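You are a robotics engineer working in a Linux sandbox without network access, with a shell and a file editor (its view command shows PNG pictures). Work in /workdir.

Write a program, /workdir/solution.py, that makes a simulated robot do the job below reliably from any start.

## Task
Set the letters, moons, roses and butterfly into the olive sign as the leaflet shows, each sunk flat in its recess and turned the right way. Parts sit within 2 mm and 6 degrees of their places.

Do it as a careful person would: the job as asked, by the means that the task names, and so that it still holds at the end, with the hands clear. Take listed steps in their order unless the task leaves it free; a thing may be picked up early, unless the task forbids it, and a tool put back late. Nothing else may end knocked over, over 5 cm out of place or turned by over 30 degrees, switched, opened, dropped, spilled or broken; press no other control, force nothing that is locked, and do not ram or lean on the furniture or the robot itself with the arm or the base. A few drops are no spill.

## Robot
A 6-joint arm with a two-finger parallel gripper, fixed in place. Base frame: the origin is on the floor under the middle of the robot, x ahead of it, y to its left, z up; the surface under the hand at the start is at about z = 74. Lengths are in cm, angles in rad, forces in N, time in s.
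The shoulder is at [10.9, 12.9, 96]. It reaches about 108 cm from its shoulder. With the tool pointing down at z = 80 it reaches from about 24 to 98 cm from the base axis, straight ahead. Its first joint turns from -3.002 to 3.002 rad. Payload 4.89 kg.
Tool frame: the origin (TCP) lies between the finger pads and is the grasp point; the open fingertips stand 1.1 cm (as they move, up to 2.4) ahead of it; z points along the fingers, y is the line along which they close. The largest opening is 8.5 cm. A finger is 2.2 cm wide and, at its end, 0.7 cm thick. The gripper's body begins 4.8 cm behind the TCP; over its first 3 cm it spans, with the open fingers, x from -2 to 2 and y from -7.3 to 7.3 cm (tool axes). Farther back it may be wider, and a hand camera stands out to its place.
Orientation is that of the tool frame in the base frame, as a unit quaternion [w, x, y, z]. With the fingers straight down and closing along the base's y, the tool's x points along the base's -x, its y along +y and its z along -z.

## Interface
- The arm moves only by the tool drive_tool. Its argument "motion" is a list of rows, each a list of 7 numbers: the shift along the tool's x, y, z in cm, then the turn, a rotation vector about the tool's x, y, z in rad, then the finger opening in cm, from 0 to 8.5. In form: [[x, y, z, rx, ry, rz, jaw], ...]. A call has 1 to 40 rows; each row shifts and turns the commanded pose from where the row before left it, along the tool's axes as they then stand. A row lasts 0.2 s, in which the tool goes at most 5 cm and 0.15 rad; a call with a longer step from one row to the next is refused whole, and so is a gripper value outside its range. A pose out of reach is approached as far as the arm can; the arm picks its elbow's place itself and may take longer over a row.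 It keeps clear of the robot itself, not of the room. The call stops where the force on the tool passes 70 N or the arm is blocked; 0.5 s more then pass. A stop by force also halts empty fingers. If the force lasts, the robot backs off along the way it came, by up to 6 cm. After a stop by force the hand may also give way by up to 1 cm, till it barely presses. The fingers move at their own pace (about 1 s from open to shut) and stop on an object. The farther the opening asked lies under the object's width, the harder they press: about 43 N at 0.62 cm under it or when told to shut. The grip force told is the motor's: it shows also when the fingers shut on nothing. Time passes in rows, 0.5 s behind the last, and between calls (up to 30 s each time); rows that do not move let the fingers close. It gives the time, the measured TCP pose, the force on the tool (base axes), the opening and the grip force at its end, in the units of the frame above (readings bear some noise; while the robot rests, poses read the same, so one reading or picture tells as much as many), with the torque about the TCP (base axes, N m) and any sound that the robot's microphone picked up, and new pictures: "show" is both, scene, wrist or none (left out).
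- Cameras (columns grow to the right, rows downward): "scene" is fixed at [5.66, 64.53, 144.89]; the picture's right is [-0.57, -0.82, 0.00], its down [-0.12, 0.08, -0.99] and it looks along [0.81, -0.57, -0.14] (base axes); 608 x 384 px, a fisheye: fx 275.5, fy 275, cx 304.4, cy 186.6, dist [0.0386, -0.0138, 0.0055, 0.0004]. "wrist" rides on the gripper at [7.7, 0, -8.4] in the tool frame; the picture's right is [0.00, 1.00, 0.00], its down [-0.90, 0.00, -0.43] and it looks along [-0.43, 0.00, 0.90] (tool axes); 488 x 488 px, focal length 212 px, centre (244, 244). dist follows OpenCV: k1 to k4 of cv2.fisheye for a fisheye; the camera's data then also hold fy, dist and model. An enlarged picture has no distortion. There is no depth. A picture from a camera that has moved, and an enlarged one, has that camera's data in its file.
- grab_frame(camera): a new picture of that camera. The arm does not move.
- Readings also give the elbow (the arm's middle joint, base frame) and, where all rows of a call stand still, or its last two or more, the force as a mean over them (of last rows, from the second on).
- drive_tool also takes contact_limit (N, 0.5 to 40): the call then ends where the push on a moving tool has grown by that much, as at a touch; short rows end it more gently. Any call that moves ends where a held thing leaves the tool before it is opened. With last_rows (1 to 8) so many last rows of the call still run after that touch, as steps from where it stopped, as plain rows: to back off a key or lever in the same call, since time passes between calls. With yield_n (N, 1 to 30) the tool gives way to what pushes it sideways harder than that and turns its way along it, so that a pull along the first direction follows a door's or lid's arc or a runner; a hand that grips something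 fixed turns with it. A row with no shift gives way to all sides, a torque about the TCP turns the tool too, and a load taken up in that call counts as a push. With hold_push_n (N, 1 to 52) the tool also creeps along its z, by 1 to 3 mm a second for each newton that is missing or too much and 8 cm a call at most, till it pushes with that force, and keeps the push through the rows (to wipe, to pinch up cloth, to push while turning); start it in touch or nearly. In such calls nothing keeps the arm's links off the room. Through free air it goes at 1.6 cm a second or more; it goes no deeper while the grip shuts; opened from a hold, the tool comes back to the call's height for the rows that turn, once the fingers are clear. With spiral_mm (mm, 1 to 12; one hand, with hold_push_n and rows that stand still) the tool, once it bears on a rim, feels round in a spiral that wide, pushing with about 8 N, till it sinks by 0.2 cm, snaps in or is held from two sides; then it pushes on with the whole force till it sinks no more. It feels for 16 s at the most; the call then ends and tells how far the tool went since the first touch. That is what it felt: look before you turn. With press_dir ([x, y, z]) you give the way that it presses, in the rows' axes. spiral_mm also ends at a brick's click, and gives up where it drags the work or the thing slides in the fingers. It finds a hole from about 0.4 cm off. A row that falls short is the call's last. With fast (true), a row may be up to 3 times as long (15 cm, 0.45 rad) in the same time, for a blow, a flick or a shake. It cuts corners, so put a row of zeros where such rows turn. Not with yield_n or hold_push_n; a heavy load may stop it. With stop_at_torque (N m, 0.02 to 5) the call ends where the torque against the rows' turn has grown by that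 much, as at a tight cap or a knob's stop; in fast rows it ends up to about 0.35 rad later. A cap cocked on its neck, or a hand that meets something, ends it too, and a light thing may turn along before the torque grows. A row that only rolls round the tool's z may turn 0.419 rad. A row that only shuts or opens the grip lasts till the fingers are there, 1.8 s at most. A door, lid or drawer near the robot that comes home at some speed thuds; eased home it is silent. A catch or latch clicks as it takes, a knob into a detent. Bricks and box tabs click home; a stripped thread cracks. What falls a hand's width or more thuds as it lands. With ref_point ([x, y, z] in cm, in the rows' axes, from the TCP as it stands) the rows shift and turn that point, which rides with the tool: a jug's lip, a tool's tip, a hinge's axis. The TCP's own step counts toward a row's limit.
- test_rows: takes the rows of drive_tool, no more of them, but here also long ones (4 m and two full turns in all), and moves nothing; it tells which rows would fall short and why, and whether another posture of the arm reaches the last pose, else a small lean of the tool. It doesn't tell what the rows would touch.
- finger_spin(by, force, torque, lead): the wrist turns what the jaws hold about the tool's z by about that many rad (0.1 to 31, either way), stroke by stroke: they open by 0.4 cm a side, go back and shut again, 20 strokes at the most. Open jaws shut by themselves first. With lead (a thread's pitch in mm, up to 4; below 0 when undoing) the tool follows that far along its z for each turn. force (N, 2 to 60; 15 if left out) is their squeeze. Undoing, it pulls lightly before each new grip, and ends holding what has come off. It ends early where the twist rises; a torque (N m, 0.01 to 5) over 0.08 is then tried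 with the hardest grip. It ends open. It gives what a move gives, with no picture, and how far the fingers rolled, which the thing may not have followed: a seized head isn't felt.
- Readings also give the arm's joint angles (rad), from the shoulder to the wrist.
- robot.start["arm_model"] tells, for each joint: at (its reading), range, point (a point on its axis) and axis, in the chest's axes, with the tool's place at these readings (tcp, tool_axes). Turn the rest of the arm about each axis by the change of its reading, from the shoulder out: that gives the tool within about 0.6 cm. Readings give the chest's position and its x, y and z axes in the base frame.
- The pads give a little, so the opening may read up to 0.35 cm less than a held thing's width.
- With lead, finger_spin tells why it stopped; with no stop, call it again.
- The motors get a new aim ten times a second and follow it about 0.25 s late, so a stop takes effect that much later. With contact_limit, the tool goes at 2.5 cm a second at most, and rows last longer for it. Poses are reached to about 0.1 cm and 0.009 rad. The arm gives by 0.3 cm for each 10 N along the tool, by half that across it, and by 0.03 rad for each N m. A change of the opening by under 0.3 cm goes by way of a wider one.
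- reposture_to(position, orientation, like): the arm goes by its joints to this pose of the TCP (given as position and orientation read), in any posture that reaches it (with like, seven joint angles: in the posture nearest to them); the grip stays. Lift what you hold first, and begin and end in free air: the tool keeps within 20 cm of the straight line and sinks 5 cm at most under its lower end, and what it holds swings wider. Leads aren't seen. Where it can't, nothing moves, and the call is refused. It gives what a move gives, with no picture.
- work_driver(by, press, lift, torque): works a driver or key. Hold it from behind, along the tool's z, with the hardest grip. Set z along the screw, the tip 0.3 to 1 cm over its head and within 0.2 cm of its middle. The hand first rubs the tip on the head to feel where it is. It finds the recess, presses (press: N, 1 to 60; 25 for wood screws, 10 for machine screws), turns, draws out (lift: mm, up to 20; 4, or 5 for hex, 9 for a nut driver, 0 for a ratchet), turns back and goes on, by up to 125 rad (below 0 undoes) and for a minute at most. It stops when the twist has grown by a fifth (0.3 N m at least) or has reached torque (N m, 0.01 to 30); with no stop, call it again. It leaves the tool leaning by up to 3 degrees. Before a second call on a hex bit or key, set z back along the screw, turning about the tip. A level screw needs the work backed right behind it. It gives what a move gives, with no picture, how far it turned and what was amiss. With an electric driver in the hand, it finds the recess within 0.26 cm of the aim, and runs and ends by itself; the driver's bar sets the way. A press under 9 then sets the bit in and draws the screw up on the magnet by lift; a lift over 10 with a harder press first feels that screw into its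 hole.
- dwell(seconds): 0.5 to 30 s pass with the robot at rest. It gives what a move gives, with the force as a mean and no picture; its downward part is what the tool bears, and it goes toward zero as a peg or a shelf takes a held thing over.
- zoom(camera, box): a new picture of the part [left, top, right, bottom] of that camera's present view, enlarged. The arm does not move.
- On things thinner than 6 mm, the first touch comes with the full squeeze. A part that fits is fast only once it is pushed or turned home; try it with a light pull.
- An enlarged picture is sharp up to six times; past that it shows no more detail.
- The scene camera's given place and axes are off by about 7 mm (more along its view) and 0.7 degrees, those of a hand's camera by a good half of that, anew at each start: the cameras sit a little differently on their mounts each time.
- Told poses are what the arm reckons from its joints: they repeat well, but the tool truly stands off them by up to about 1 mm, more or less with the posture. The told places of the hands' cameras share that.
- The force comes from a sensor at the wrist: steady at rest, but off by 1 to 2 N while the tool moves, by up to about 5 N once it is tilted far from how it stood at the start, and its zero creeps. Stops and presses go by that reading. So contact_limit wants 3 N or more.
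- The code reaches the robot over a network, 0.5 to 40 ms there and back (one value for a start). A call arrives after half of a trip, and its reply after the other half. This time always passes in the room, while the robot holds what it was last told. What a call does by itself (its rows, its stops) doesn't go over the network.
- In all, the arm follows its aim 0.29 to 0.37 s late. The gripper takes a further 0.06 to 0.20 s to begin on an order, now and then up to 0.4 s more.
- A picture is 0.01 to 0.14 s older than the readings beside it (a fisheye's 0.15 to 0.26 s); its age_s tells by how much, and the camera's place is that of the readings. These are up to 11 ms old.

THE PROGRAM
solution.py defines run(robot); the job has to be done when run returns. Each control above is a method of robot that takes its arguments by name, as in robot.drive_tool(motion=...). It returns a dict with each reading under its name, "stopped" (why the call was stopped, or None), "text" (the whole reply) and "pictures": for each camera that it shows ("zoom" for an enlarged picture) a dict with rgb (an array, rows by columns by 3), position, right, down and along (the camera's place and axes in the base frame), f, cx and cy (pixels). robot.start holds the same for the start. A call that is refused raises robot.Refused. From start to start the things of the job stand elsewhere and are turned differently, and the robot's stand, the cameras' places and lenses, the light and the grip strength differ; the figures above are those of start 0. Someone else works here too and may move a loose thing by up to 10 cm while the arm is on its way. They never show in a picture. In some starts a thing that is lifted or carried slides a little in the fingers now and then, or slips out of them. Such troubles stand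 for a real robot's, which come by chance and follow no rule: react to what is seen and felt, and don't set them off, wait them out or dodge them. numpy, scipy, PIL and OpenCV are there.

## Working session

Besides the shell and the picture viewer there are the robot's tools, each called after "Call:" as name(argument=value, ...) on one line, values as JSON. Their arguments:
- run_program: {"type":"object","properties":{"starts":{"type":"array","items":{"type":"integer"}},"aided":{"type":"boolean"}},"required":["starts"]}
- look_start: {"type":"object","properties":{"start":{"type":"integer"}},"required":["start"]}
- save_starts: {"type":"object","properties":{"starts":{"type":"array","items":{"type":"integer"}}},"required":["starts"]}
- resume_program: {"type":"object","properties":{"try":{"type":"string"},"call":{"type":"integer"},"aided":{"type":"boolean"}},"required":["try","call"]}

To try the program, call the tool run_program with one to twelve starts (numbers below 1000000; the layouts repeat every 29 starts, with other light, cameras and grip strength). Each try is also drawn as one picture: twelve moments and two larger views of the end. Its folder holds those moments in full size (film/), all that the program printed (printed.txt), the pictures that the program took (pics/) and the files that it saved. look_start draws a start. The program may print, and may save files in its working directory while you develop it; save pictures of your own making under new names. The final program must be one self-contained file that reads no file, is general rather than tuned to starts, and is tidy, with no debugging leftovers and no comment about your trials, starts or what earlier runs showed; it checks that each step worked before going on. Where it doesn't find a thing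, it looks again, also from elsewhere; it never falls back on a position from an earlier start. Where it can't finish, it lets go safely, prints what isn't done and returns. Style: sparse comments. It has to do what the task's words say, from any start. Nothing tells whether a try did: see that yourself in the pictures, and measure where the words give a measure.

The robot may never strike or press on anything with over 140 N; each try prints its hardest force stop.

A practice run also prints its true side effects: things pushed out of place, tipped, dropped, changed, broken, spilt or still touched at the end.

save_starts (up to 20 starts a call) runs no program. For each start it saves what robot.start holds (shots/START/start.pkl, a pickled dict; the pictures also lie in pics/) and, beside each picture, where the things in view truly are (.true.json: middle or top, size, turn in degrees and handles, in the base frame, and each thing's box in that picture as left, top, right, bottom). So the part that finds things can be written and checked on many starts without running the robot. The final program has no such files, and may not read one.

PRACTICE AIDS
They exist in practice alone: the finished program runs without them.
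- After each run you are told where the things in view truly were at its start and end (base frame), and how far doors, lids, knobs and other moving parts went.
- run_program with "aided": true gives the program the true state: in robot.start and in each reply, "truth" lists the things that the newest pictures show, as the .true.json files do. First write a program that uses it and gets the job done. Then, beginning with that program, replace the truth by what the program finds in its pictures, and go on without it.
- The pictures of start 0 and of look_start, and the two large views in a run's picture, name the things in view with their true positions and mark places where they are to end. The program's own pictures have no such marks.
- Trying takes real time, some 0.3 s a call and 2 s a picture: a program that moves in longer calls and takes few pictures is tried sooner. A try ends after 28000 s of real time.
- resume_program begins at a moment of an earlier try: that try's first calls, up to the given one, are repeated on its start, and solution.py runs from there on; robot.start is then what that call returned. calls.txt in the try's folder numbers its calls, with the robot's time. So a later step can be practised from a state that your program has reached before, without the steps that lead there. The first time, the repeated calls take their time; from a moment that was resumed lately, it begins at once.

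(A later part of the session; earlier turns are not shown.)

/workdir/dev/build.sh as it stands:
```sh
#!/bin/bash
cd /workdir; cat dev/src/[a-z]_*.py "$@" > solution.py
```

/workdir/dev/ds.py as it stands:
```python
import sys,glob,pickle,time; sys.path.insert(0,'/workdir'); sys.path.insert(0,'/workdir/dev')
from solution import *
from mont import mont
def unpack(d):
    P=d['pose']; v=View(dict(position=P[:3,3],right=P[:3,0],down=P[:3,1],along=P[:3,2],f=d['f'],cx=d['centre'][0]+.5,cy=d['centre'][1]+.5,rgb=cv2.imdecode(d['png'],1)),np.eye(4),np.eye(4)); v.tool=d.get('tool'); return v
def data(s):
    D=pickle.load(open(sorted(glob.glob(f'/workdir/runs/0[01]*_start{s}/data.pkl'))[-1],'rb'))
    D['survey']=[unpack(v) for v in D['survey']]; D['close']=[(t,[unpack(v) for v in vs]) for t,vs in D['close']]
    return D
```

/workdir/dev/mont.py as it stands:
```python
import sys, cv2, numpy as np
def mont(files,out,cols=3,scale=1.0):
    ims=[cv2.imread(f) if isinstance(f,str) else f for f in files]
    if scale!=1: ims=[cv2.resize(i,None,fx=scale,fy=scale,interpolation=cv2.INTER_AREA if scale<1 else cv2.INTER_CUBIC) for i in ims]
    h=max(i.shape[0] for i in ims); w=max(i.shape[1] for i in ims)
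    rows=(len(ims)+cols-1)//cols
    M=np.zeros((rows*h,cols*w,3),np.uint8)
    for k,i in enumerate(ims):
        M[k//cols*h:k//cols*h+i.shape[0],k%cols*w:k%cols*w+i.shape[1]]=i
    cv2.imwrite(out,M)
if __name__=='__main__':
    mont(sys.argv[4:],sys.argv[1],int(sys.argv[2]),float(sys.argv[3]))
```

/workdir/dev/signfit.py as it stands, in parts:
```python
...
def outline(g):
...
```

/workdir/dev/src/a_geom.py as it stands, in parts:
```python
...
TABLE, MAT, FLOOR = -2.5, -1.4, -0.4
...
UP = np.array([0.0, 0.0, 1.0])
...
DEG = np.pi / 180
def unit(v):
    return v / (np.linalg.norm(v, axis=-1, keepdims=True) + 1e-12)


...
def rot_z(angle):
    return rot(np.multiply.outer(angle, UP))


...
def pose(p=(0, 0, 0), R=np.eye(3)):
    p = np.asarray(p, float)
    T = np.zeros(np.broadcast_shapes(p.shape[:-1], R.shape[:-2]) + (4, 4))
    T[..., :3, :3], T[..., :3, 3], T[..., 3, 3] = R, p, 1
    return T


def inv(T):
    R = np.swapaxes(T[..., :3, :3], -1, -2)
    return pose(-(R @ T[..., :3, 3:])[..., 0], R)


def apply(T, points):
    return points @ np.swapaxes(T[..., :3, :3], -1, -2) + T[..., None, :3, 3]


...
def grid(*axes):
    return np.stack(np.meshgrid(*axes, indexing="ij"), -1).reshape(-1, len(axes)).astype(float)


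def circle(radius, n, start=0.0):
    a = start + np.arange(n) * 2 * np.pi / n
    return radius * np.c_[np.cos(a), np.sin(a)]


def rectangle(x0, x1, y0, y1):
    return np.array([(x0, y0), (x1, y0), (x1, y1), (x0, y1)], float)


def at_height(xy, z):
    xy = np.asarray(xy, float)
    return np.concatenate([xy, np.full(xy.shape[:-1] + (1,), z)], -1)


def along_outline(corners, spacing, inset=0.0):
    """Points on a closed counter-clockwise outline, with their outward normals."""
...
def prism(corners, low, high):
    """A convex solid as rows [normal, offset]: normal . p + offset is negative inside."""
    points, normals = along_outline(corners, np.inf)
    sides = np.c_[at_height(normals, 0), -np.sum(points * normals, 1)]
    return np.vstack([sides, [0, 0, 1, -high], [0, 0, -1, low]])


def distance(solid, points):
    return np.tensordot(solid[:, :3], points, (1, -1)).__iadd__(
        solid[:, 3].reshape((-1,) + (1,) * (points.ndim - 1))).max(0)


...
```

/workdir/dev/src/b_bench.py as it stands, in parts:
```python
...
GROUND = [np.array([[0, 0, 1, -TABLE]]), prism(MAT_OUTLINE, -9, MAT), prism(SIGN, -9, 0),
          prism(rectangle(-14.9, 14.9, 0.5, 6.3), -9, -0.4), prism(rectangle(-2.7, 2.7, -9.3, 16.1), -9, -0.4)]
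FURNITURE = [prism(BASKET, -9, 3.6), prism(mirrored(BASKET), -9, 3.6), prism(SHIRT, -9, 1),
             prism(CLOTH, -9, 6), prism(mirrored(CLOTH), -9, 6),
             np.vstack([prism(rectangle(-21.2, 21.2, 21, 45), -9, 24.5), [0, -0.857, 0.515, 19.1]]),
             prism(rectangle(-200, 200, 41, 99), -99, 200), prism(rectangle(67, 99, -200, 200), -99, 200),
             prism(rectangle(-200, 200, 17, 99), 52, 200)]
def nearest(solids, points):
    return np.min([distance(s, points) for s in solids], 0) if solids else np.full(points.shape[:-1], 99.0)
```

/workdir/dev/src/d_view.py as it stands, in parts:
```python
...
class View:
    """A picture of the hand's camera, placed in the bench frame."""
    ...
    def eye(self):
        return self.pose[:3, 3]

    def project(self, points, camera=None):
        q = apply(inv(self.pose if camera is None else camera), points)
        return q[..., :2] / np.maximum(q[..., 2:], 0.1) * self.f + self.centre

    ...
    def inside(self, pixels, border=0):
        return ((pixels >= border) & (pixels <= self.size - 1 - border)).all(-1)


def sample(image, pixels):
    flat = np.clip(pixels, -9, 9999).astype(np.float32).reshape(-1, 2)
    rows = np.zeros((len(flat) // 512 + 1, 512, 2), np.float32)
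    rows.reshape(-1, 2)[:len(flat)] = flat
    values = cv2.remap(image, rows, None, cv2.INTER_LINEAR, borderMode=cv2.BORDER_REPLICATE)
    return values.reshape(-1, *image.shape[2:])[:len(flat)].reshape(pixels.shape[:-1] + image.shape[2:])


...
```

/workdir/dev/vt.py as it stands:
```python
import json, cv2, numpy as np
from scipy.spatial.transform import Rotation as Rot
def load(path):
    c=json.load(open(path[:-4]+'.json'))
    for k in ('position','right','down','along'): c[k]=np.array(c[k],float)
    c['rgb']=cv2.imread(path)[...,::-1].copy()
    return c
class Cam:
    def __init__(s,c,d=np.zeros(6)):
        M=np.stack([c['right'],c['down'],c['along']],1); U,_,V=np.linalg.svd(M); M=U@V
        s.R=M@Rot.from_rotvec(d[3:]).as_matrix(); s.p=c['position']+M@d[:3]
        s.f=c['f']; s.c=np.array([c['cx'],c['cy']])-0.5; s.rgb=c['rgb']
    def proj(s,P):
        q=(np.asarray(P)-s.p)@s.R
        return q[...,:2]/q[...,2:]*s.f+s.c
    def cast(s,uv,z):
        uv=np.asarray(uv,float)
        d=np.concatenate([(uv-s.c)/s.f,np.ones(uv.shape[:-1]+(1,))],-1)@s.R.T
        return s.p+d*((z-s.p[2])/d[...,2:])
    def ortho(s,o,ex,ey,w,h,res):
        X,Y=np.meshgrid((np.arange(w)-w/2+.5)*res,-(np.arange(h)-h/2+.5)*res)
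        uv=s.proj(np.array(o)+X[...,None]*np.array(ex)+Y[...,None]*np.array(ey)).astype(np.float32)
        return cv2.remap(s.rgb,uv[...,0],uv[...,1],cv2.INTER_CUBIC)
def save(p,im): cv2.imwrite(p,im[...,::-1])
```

View /workdir/dev/m1.png

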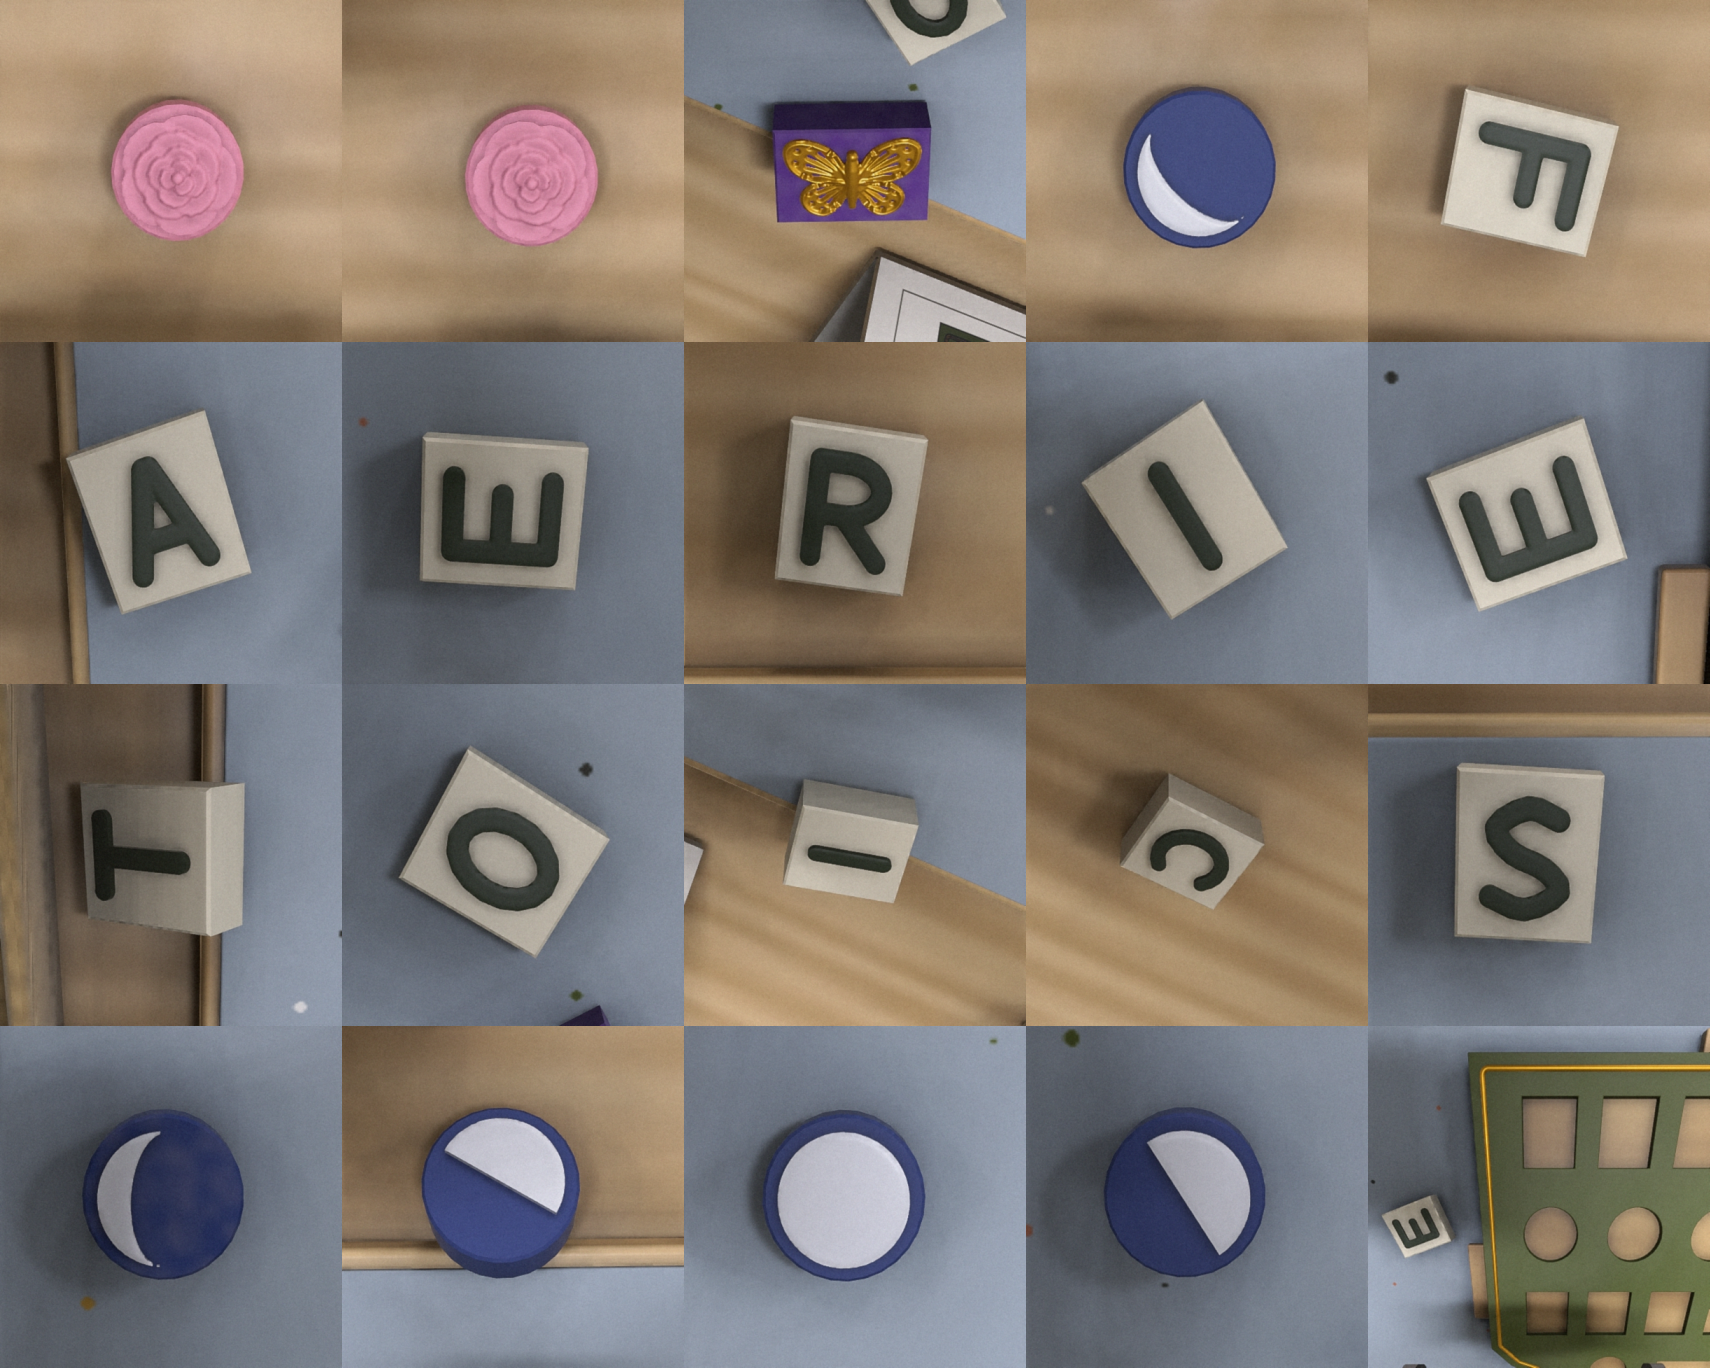

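```bash
cd /workdir; cat > dev/t3.py <<'E'
from ds import *
ims=[]
for s in (1,8,11,14,15,18,22,28,19,24):
    D=data(s)
    for t,vs in D['close']:
        print(s,t['name'],t['tilt'],len(vs),end='; ')
        ims+=[v.rgb[...,::-1] for v in vs]
mont(ims,'dev/m1.png',10,0.38)
E
python dev/t3.py
```

```text
1 letter n tile 90 4; 1 crescent moon 90 4; 8 letter f tile 37 3; 11 letter s tile 90 4; 11 half moon 40 3; 14 letter e tile 39 3; 14 letter e tile 90 4; 15 letter r tile 90 4; 18 letter a tile 45 3; 18 letter e tile 23 3; 22 letter e tile 28 3; 22 letter r tile 28 3; 28 letter a tile 22 3; 28 half moon 44 3; 19 letter a tile 31 3; 19 letter c tile 26 3; 24 letter a tile 90 4; 24 letter c tile 25 3; 
```

View /workdir/dev/m1.png

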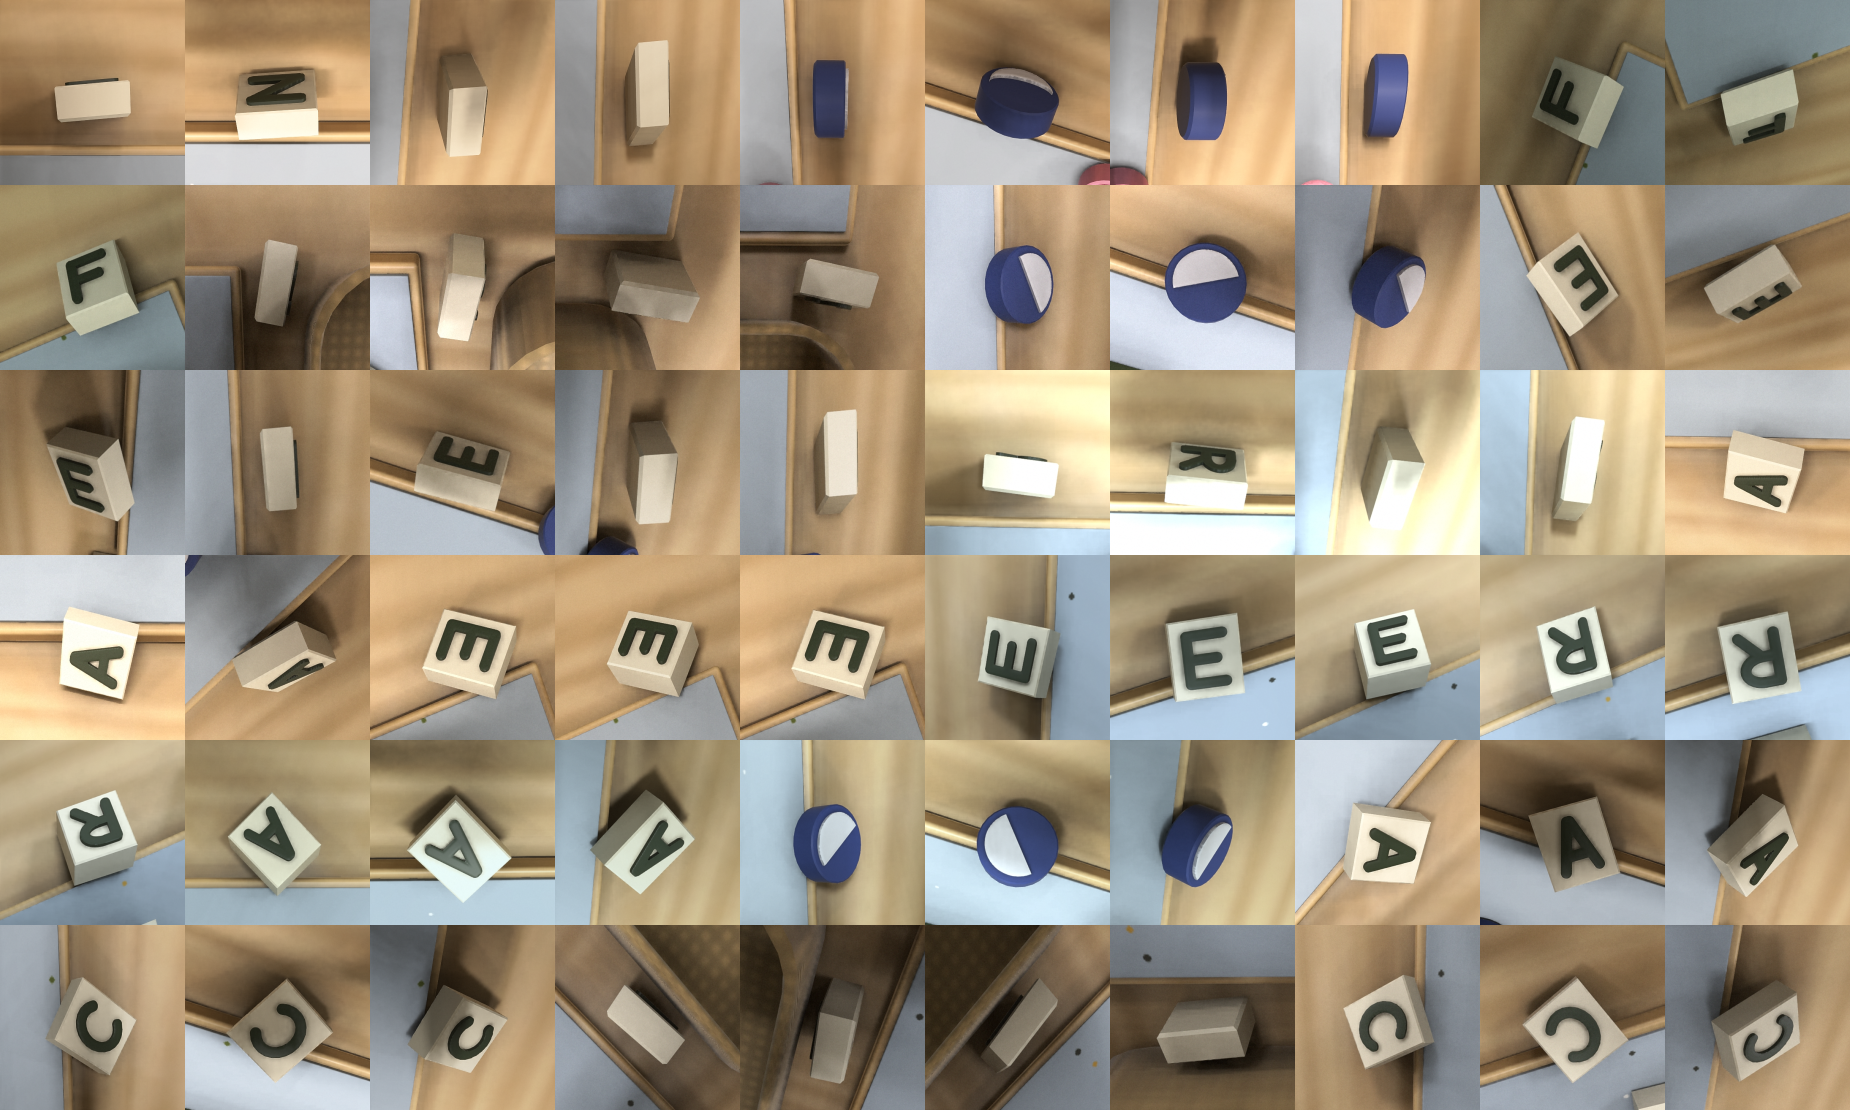

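```bash
cd /workdir; cat > dev/t4.py <<'E'
from ds import *
import json
from vt import load
bench0=pose((67.625,13.575,76.5),rot_z(-90*DEG)); corr0=pose((0.21,-0.04,-0.17))
truth=json.load(open(glob.glob('/workdir/shots/0/pics/*wrist*.true.json')[0]))['things']
fs=sorted(glob.glob('/workdir/runs/005_start0/pics/*zoom*.png'))[:19]
V=[View(load(f),bench0,corr0) for f in fs]
def tpose(t,bench):
    p=apply(inv(bench),np.array([[*t['centre'][:2],t['foot_top_z'][0]]]))[0]
    return pose(p,bench[:3,:3].T@rot_z(t['yaw']*DEG))
def face(v,T,z,res=0.01,half=2.2):
    a=np.arange(-half,half,res)+res/2
    X,Y=np.meshgrid(a,-a)
    return sample(v.rgb,v.project(apply(T,np.stack([X,Y,0*X+z],-1).reshape(-1,3)))).reshape(len(a),len(a),3)
def ruled(im,res=0.01,half=2.2):
    im=im.copy()
    for g in np.arange(-2,2.01,0.5):
        k=int(round((g+half)/res)); im[k,::3]=(255,0,0); im[::3,k]=(255,0,0)
    return im[...,::-1]
if __name__=='__main__':
    ims=[]
    for v in V:
        c=v.cast((244,244),-0.7)
        t=min(truth,key=lambda t:np.linalg.norm(tpose(t,bench0)[:2,3]-c[:2]))
        T=tpose(t,bench0)
        if np.linalg.norm(T[:2,3]-c[:2])<2 and t['tilt']==0: ims.append(ruled(face(v,T,1.2))); print(t['name'],t['yaw'],end='; ')
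    mont(ims,'/workdir/dev/m1.png',4)
E
python dev/t4.py
```

```text
letter f tile -13.0; letter a tile 108.0; letter e tile 176.0; letter r tile 82.0; letter i tile -58.0; letter e tile -161.0; letter o tile -31.0; letter i tile 16.0; letter c tile -3.0; letter s tile 87.0; crescent moon -94.0; full moon 157.0; half moon 123.0; 
```

View /workdir/dev/m1.png

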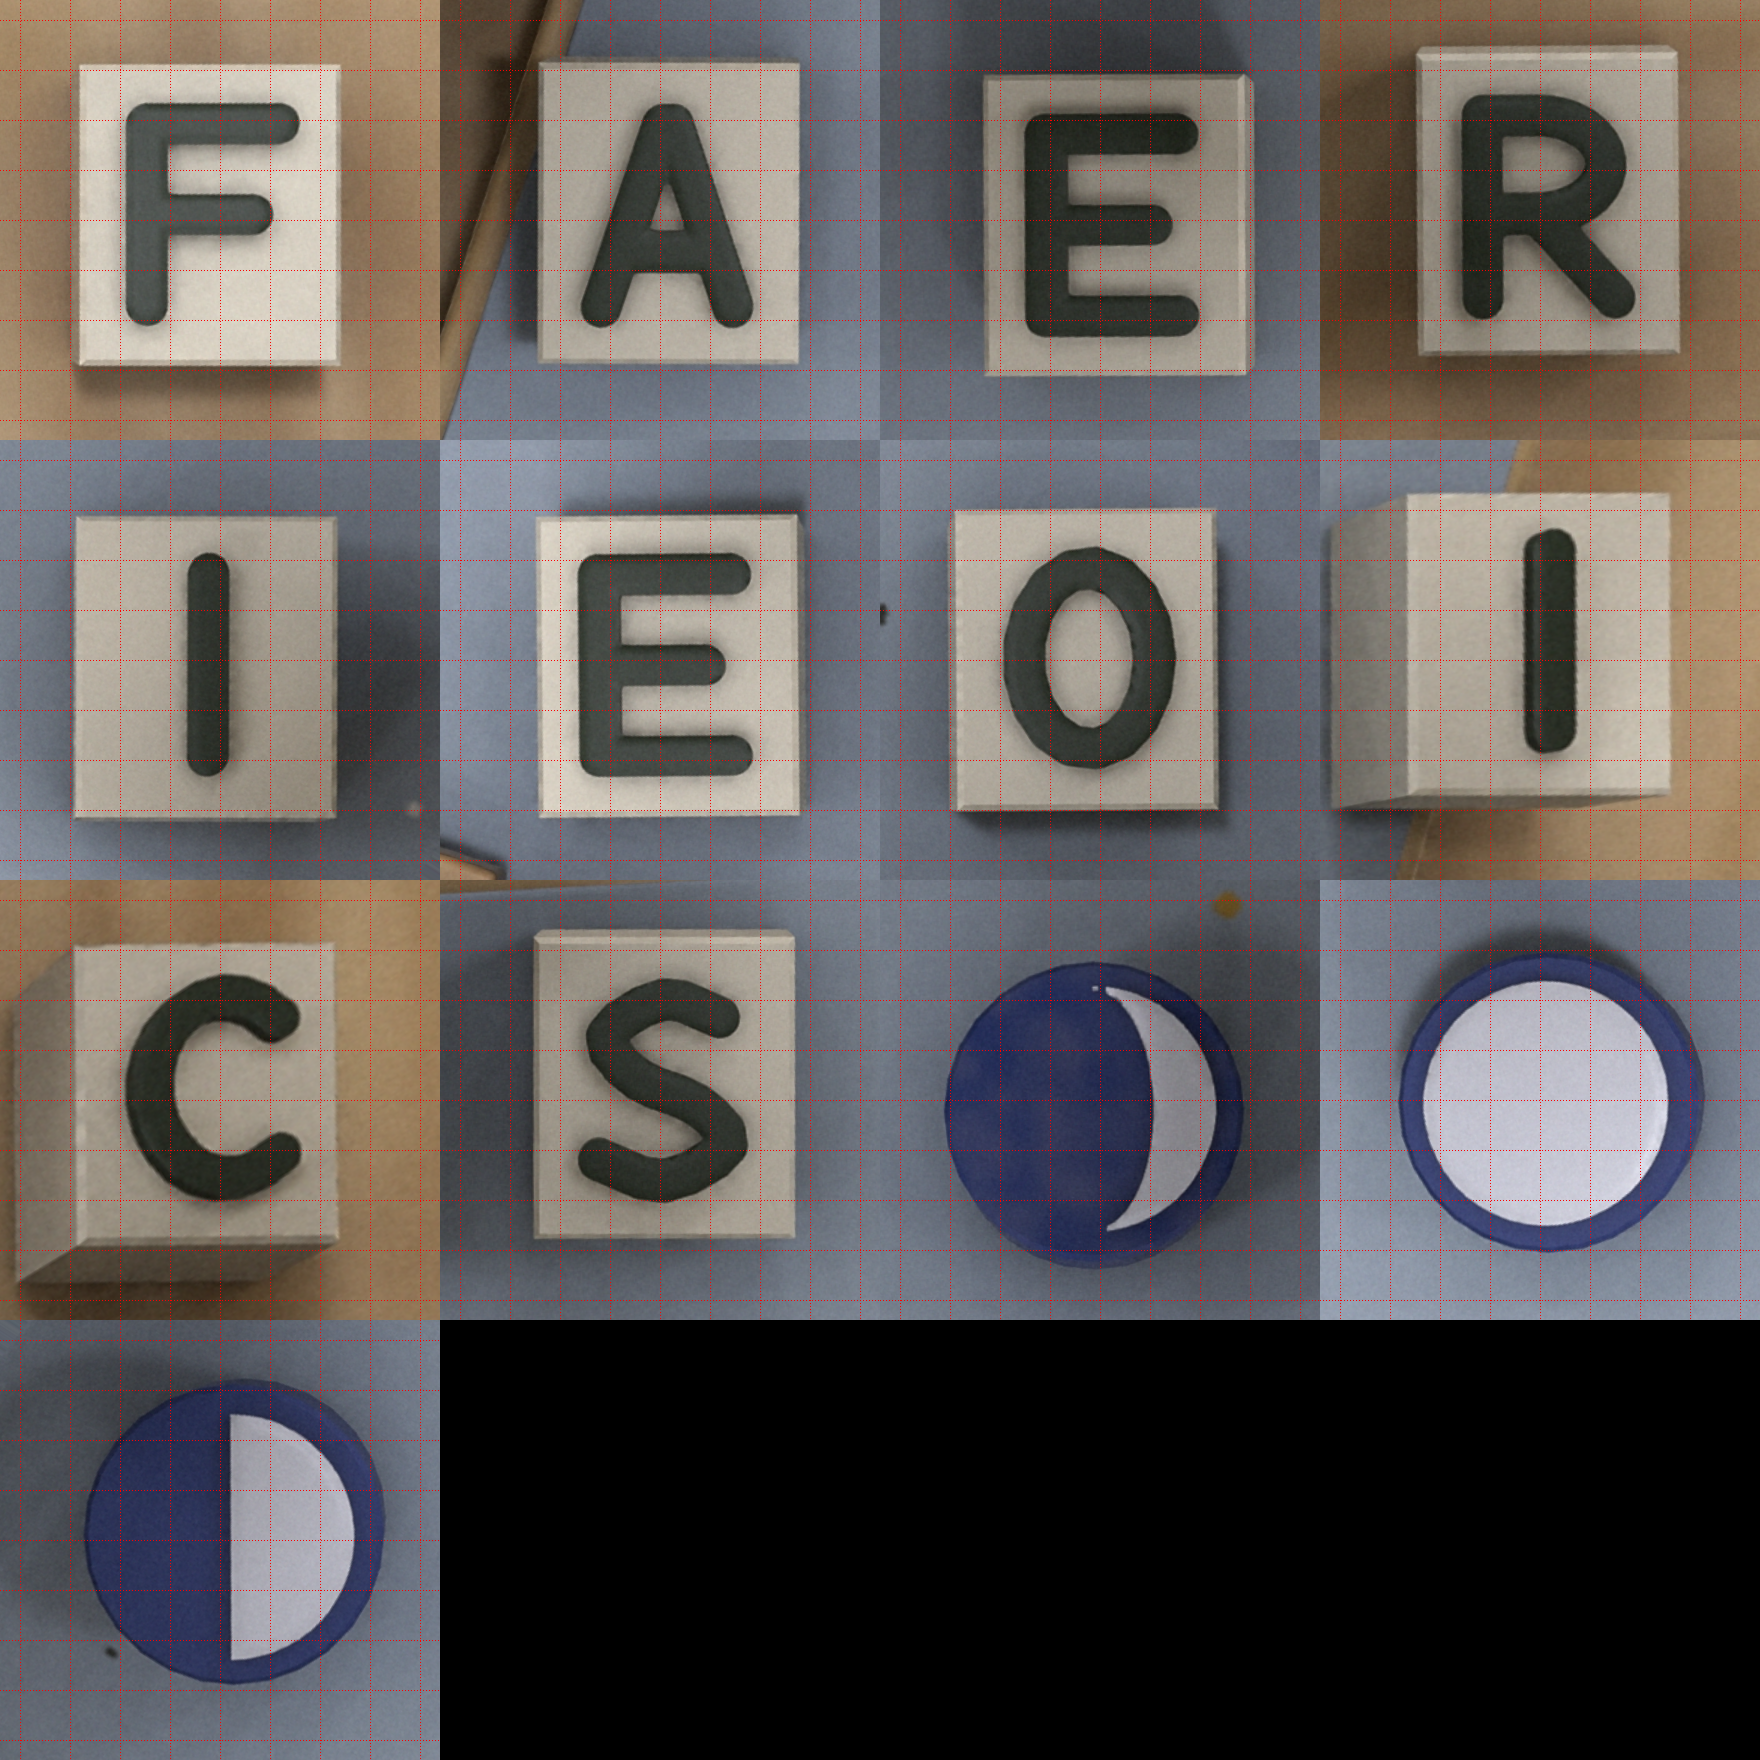

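```bash
cd /workdir; cat > dev/t5.py <<'E'
from t4 import *
ims=[]
for v,z in zip(V[:3],(-1.3,-1.3,-0.2)):
    l=v.log; m=((l[...,0]+l[...,2])/2-l[...,1]>0.2).astype(np.uint8)
    if z>-1: m=(l[...,0]-l[...,2]>0.9).astype(np.uint8)
    ys,xs=np.nonzero(m); k=np.hypot(xs-244,ys-244)<130
    c=v.cast((xs[k].mean(),ys[k].mean()),z)
    d=v.cast((344,244),z)-v.cast((244,244),z)
    T=pose(c-1.2*UP,rot_z(np.arctan2(d[1],d[0])))
    im=face(v,T,1.2,0.0075)
    if z<-1:
        g=im[...,1].astype(float); g=np.clip((g-np.median(g[200:400,200:400]))*5+128,0,255).astype(np.uint8); im=np.dstack([g]*3)
    ims.append(ruled(im,0.0075)); print(c)
mont(ims,'/workdir/dev/m1.png',3)
E
python dev/t5.py; ls runs/007_start0/pics/*zoom*.png runs/006_start0/pics/*.png | wc -l; python dev/mont.py dev/m2.png 6 0.6 $(ls runs/007_start0/pics/*zoom*.png | head -24)
```

```text
[ 10.07016383 -25.94551326  -1.3       ]
[ -7.59631073 -19.57133948  -1.3       ]
[23.96338295 17.74687212 -0.2       ]
36
```

View /workdir/dev/m1.png

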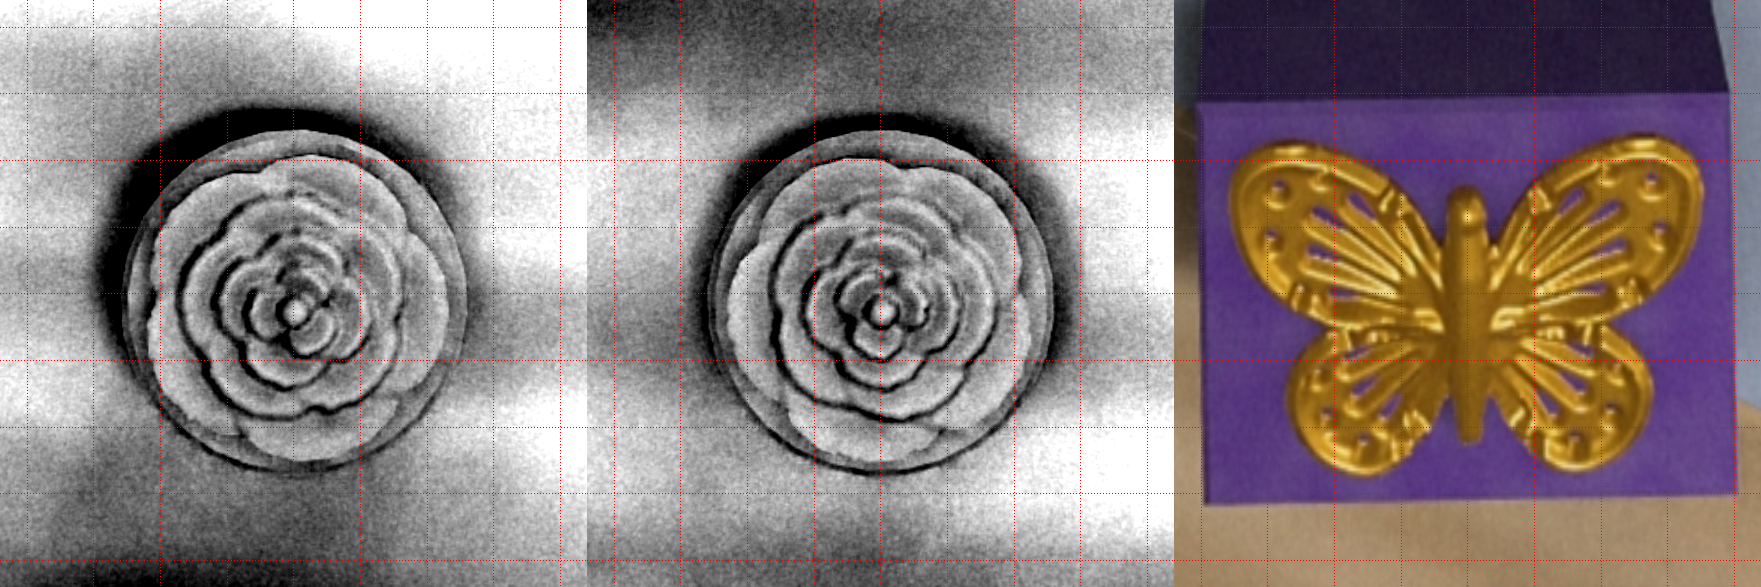

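View /workdir/dev/m2.png

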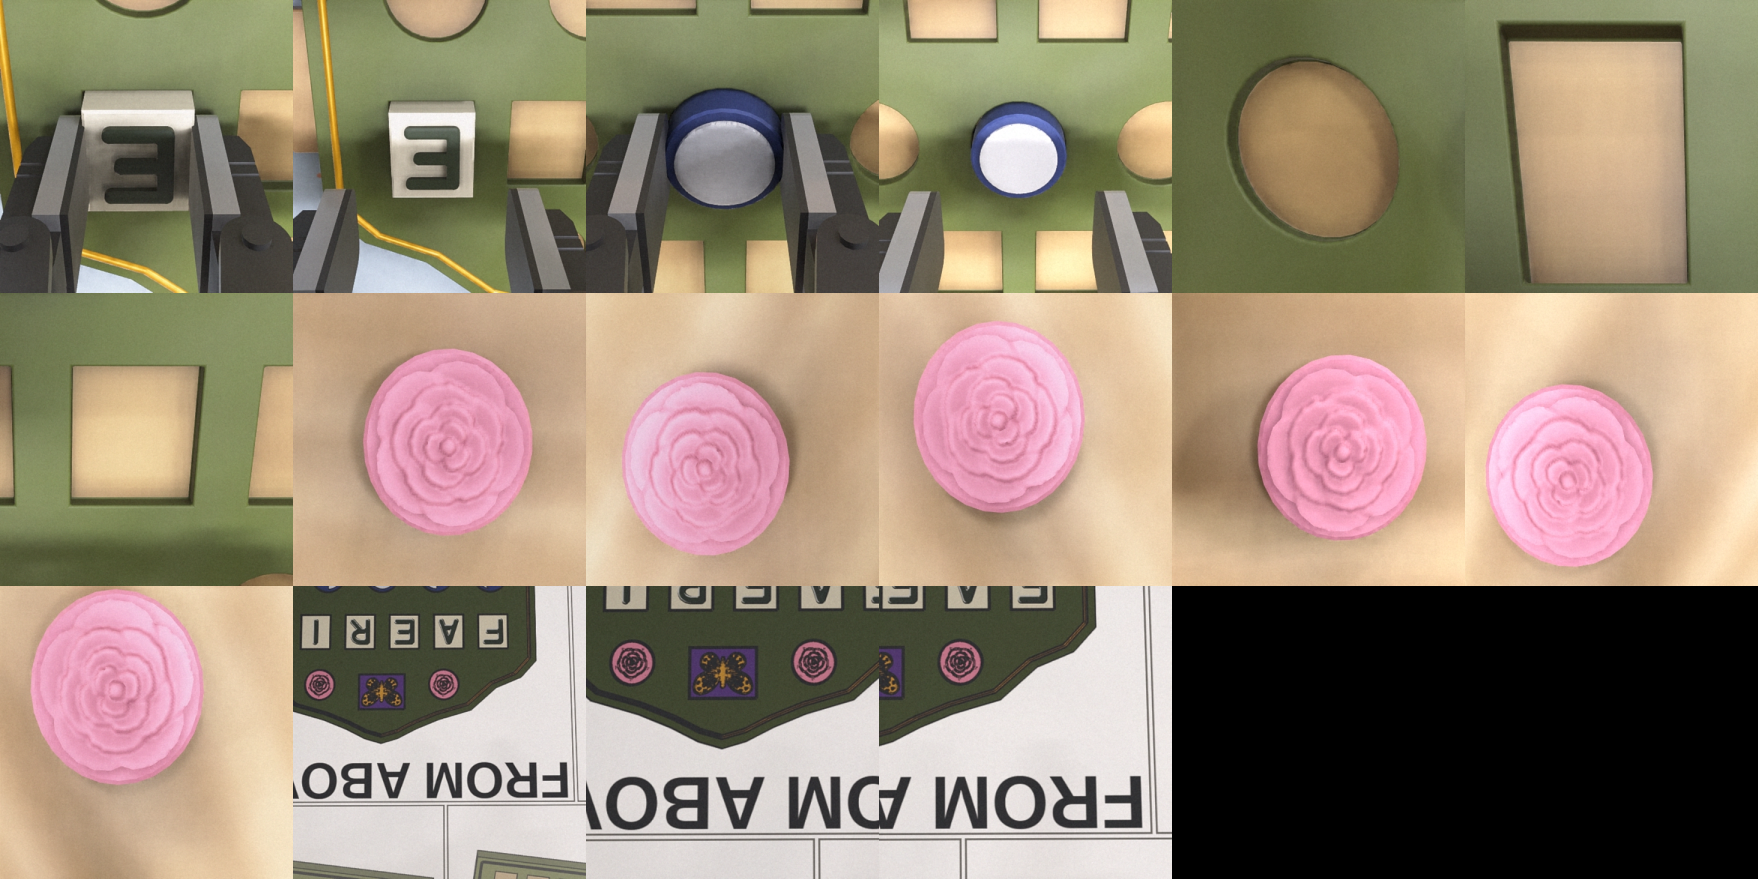

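```bash
cd /workdir; cat > dev/src/e_shapes.py <<'E'
# ---------------------------------------------------------------- the parts

HALF, RELIEF = 0.6, 0.1
OUTLINE, CREASE, MARK = range(3)


def arc(x, y, a, b, start=0, end=360, turn=0):
    t = np.linspace(start, end, 25) * DEG
    return np.c_[a * np.cos(t), b * np.sin(t)] @ rot_z(turn * DEG)[:2, :2].T + (x, y)


class Shape:
    """A bevelled prism about its middle, with a raised mark on its face."""

    def __init__(self, family, outline, bevel, strokes=(), patches=()):
        self.family, self.outline, self.round = family, outline, len(outline) > 4
        self.half = np.r_[outline.max(0), HALF]
        self.solid = prism(outline, -HALF, HALF + RELIEF)
        self.rim = along_outline(outline, 0.45, 0 if self.round else 0.2)
        skin = np.vstack([outline, along_outline(outline, 0.25 + self.round)[0]])
        self.skin = np.vstack([at_height(skin * k, z) for k, z in ((1, HALF), (1, 0), (1, -HALF), (0.5, -HALF))])
        mask = np.zeros((401, 401), np.uint8)
        for line in strokes:
            cv2.polylines(mask, [np.int32(np.round(np.array(line) * 100 + 200))], False, 1, 41)
        for patch in patches:
            cv2.fillPoly(mask, [np.int32(np.round(patch * 100 + 200))], 1)
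        self.spots = grid(*(np.linspace(-h + 0.2, h - 0.2, 17) for h in self.half[:2]))
        self.spots = self.spots[distance(self.solid[:-2], at_height(self.spots, 0)) < -0.09]
        self.pattern = sample(cv2.GaussianBlur(np.float32(mask), (0, 0), 7), self.spots * 100 + 200)
        self.edges = [np.concatenate(column) for column in zip(*self.body_edges(bevel), *self.mark_edges(mask))]

    @staticmethod
    def edge(points, tangents, left, right, length, sort):
        return (*np.broadcast_arrays(points, tangents, left, right),
                np.full(len(points), length), np.full(len(points), sort))

    def body_edges(self, bevel):
        p, n = (at_height(a, 0) for a in self.rim)
        faces = [-UP, n - UP, n, n + UP, UP]
        rings = [(0.1, -HALF), (0, 0.1 - HALF), (0, HALF - bevel), (bevel, HALF)]
        for (inset, z), lower, upper in zip(rings, faces, faces[1:]):
            yield self.edge(p - inset * n + z * UP, np.cross(UP, n), upper, lower, 0.42, OUTLINE)
        for z in (UP, -UP):
            yield self.edge(p - 0.04 * n + (HALF - 0.04) * z, np.cross(UP, n), z, n, 0.42, CREASE)
        sides = self.solid[:-2, :3]
        for z in (-0.3, 0, 0.3):
            for sort in (OUTLINE,) if self.round else (OUTLINE, CREASE):
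                yield self.edge(at_height(self.outline, z), UP, np.roll(sides, 1, 0), sides, 0.35, sort)

    def mark_edges(self, mask):
        slope = np.dstack(np.gradient(cv2.GaussianBlur(np.float32(mask), (0, 0), 4))[::-1])
        for contour in cv2.findContours(mask, cv2.RETR_LIST, cv2.CHAIN_APPROX_NONE)[0]:
            at = contour[::24, 0]
            p, n = at_height(at / 100 - 2, HALF), at_height(-unit(sample(slope, at)), 0)
            yield self.edge(p, np.cross(UP, n), n, -UP, 0.26, MARK)
            yield self.edge(p + RELIEF * UP, np.cross(UP, n), UP, n, 0.26, MARK)

    def seen_edges(self, eye):
        """Which edges show from eye (part's frame), and the sign that puts the part to their left."""
        points, _, left, right, _, sort = self.edges
        sight = unit(eye[..., None, :] - points)
        a, b = np.sum(sight * left, -1), np.sum(sight * right, -1)
        seen = np.where(sort == CREASE, np.minimum(a, b) > 0.2, a * b < 0)
        return seen & ((sort != MARK) | (sight[..., 2] > 0.4)), np.sign(a)


STEM, TOP, BOTTOM = [(-0.65, -0.9), (-0.65, 0.9)], [(-0.65, 0.9), (0.65, 0.9)], [(-0.65, -0.9), (0.65, -0.9)]
LETTERS = {
    "A": [[(-0.65, -0.9), (0, 0.9), (0.65, -0.9)], [(-0.45, -0.36), (0.45, -0.36)]],
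    "C": [arc(0.1, 0, 0.75, 0.9, 45, 315)],
    "E": [STEM, TOP, BOTTOM, [(-0.65, 0), (0.39, 0)]],
    "F": [STEM, TOP, [(-0.65, 0), (0.39, 0)]],
    "I": [[(0, -0.9), (0, 0.9)]],
    "N": [STEM + [(0.65, -0.9), (0.65, 0.9)]],
    "O": [arc(0, 0, 0.65, 0.9)],
    "R": [STEM + list(arc(-0.1, 0.41, 0.69, 0.49, 90, -90)) + [(-0.65, -0.08)], [(-0.13, -0.08), (0.65, -0.9)]],
    "S": [[(0.55, 0.68), (0.25, 0.84), (0, 0.9), (-0.33, 0.8), (-0.57, 0.5), (-0.42, 0.2), (0, 0),
           (0.42, -0.2), (0.62, -0.52), (0.36, -0.8), (0, -0.9), (-0.35, -0.85), (-0.65, -0.7)]],
    "T": [TOP, [(0, -0.9), (0, 0.9)]],
}
LIT = arc(0, 0, 1.22, 1.22, -90, 90)
MOONS = {"crescent": np.vstack([LIT, arc(0, 0, 0.59, 1.22, 90, -90)]), "half": LIT, "full": arc(0, 0, 1.22, 1.22)}
WINGS = [arc(0.95, 0.46, 0.93, 0.58, turn=35), arc(0.77, -0.73, 0.66, 0.53, turn=-40), arc(0, -0.1, 0.2, 0.95)]
SHAPES = {"butterfly": Shape("butterfly", rectangle(-2, 2, -1.5, 1.5), 0.06, (), WINGS + [*map(mirrored, WINGS)]),
          "rose": Shape("rose", circle(1.305, 24), 0.1),
          "tile": Shape("tile", rectangle(-1.3, 1.3, -1.5, 1.5), 0.06),
          "moon": Shape("moon", circle(1.51, 24), 0.1)}
SHAPES |= {kind: Shape("tile", SHAPES["tile"].outline, 0.06, strokes) for kind, strokes in LETTERS.items()}
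SHAPES |= {kind: Shape("moon", SHAPES["moon"].outline, 0.1, (), [patch]) for kind, patch in MOONS.items()}


def row(kinds, pitch, y, turns=(0,) * 6):
    return [(kind, pose(((i - (len(kinds) - 1) / 2) * pitch, y, FLOOR + HALF), rot_z(turn * DEG)))
            for i, (kind, turn) in enumerate(zip(kinds, turns))]


PLACES = (row(["butterfly"], 0, 10.2) + row(["rose"] * 2, 10.8, 9.6) + row("FAERIE", 3.9, 5)
          + row(["crescent", "half", "full", "half", "crescent"], 4.8, 0, (0, 0, 0, 180, 180)) + row("TONICS", 3.9, -5))


E
dev/build.sh; cat > dev/t6.py <<'E'
from t4 import *
import matplotlib; matplotlib.use('Agg'); import matplotlib.pyplot as plt
fig,ax=plt.subplots(2,5,figsize=(19,8)); ax=ax.ravel()
def ch(l): return np.c_[l[...,0].ravel()-l[...,2].ravel(),(l[...,0].ravel()+l[...,2].ravel())/2-l[...,1].ravel()]
for a,s in zip(ax,(1,8,11,14,15,18,22,28,19,24)):
    D=data(s); a.set_title(s)
    for v in D['survey']:
        P=at_height(grid(np.arange(-45,40,1.3),np.arange(-35,38,1.3)),TABLE)
        mat=distance(GROUND[1],P)<-1; P[mat,2]=MAT
        px=v.project(P); ok=v.inside(px,5)&(nearest(FURNITURE,P)>4)&(distance(GROUND[2],P)>2.5)&(mat|(distance(GROUND[1],P)>1.5))
        for t in D['truth']: ok&=np.linalg.norm(P-tpose(t,D['bench'])[:3,3],axis=1)>2.8
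        c=ch(sample(v.log,px)); a.plot(*c[ok&mat].T,'c.',ms=1); a.plot(*c[ok&~mat].T,'.',color='orange',ms=1)
    for v in D['survey']:
        for t in D['truth']:
            if t['tilt']: continue
            k=t['name'].split()[1].upper() if 'letter' in t['name'] else t['name'].split()[0]
            sh=SHAPES[k]; px=v.project(apply(tpose(t,D['bench']),at_height(sh.spots,1.25)))
            if not v.inside(px,5).all(): continue
            c=ch(sample(v.log,px)); cols=('r','k') if 'letter' in t['name'] else ('b','g')
            a.plot(*c[sh.pattern<0.05][::9].T,cols[0]+'.',ms=1); a.plot(*c[sh.pattern>0.95][::5].T,cols[1]+'.',ms=1)
    a.set_xlim(-1.2,1); a.set_ylim(-.35,.45); a.grid()
plt.tight_layout(); plt.savefig('/workdir/dev/m1.png',dpi=90)
E
python dev/t6.py
```

```text
Traceback (most recent call last):
  File "/workdir/dev/t6.py", line 2, in <module>
    import matplotlib; matplotlib.use('Agg'); import matplotlib.pyplot as plt
    ^^^^^^^^^^^^^^^^^
ModuleNotFoundError: No module named 'matplotlib'
```

View /workdir/dev/m1.png

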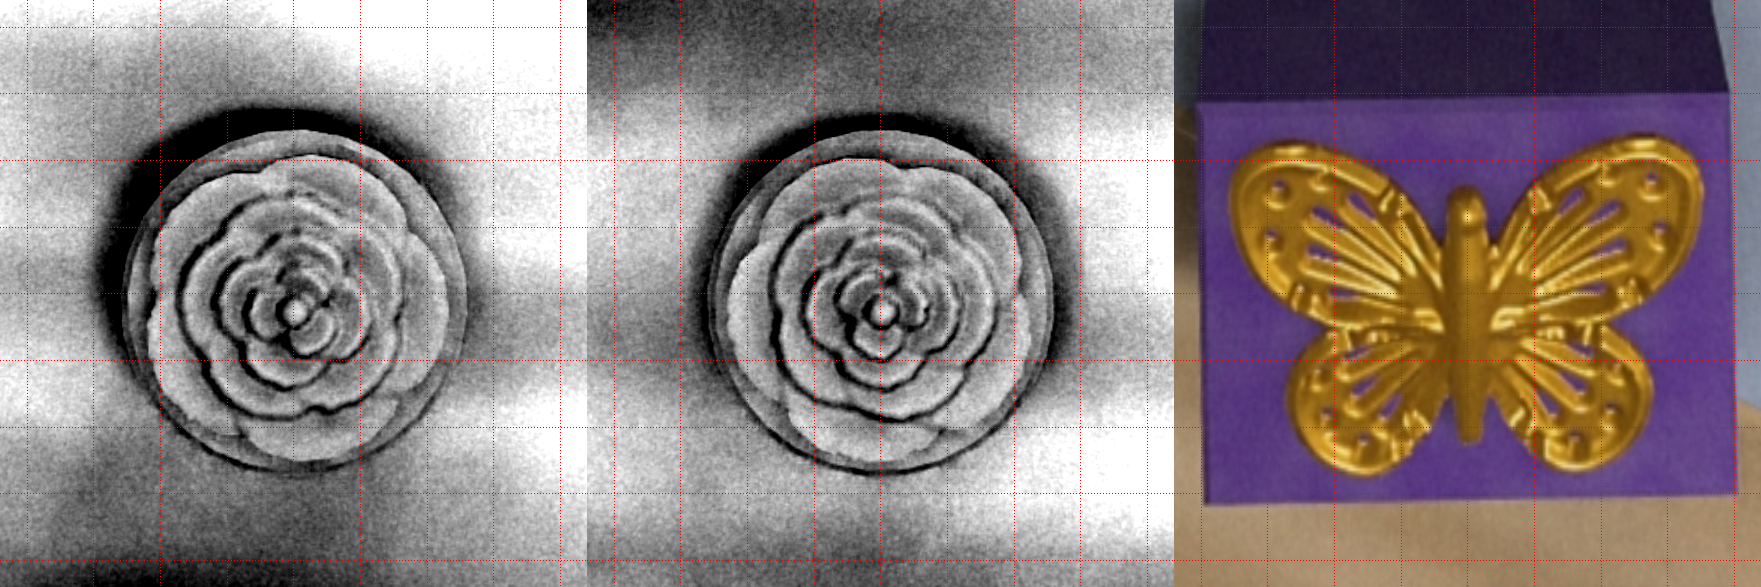

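```bash
cd /workdir; python - <<'E'
s=open('dev/t6.py').read()
s=s.replace("import matplotlib; matplotlib.use('Agg'); import matplotlib.pyplot as plt\nfig,ax=plt.subplots(2,5,figsize=(19,8)); ax=ax.ravel()",
'''class A:
    def __init__(s):
        s.im=np.full((200,440,3),255,np.uint8); s.im[:,::40]=220; s.im[10::40]=220; s.im[90]=150; s.im[:,240]=150
    def set_title(s,t): cv2.putText(s.im,str(t),(5,20),0,.6,(0,0,0))
    def plot(s,x,y,f,color=None,ms=1):
        c={'c':(255,200,0),'.':(0,160,255),'r':(0,0,255),'k':(0,0,0),'b':(255,0,0),'g':(0,180,0)}[f[0]]
        s.im[np.clip(90-y*200,0,199).astype(int),np.clip(240+x*200,0,439).astype(int)]=c
ax=[A() for _ in range(10)]''')
s=s.replace("    a.set_xlim(-1.2,1); a.set_ylim(-.35,.45); a.grid()\n","").replace("plt.tight_layout(); plt.savefig('/workdir/dev/m1.png',dpi=90)","mont([a.im for a in ax],'/workdir/dev/m1.png',3,1.3)")
open('dev/t6.py','w').write(s)
E
python dev/t6.py
```

```text
(no output)
```

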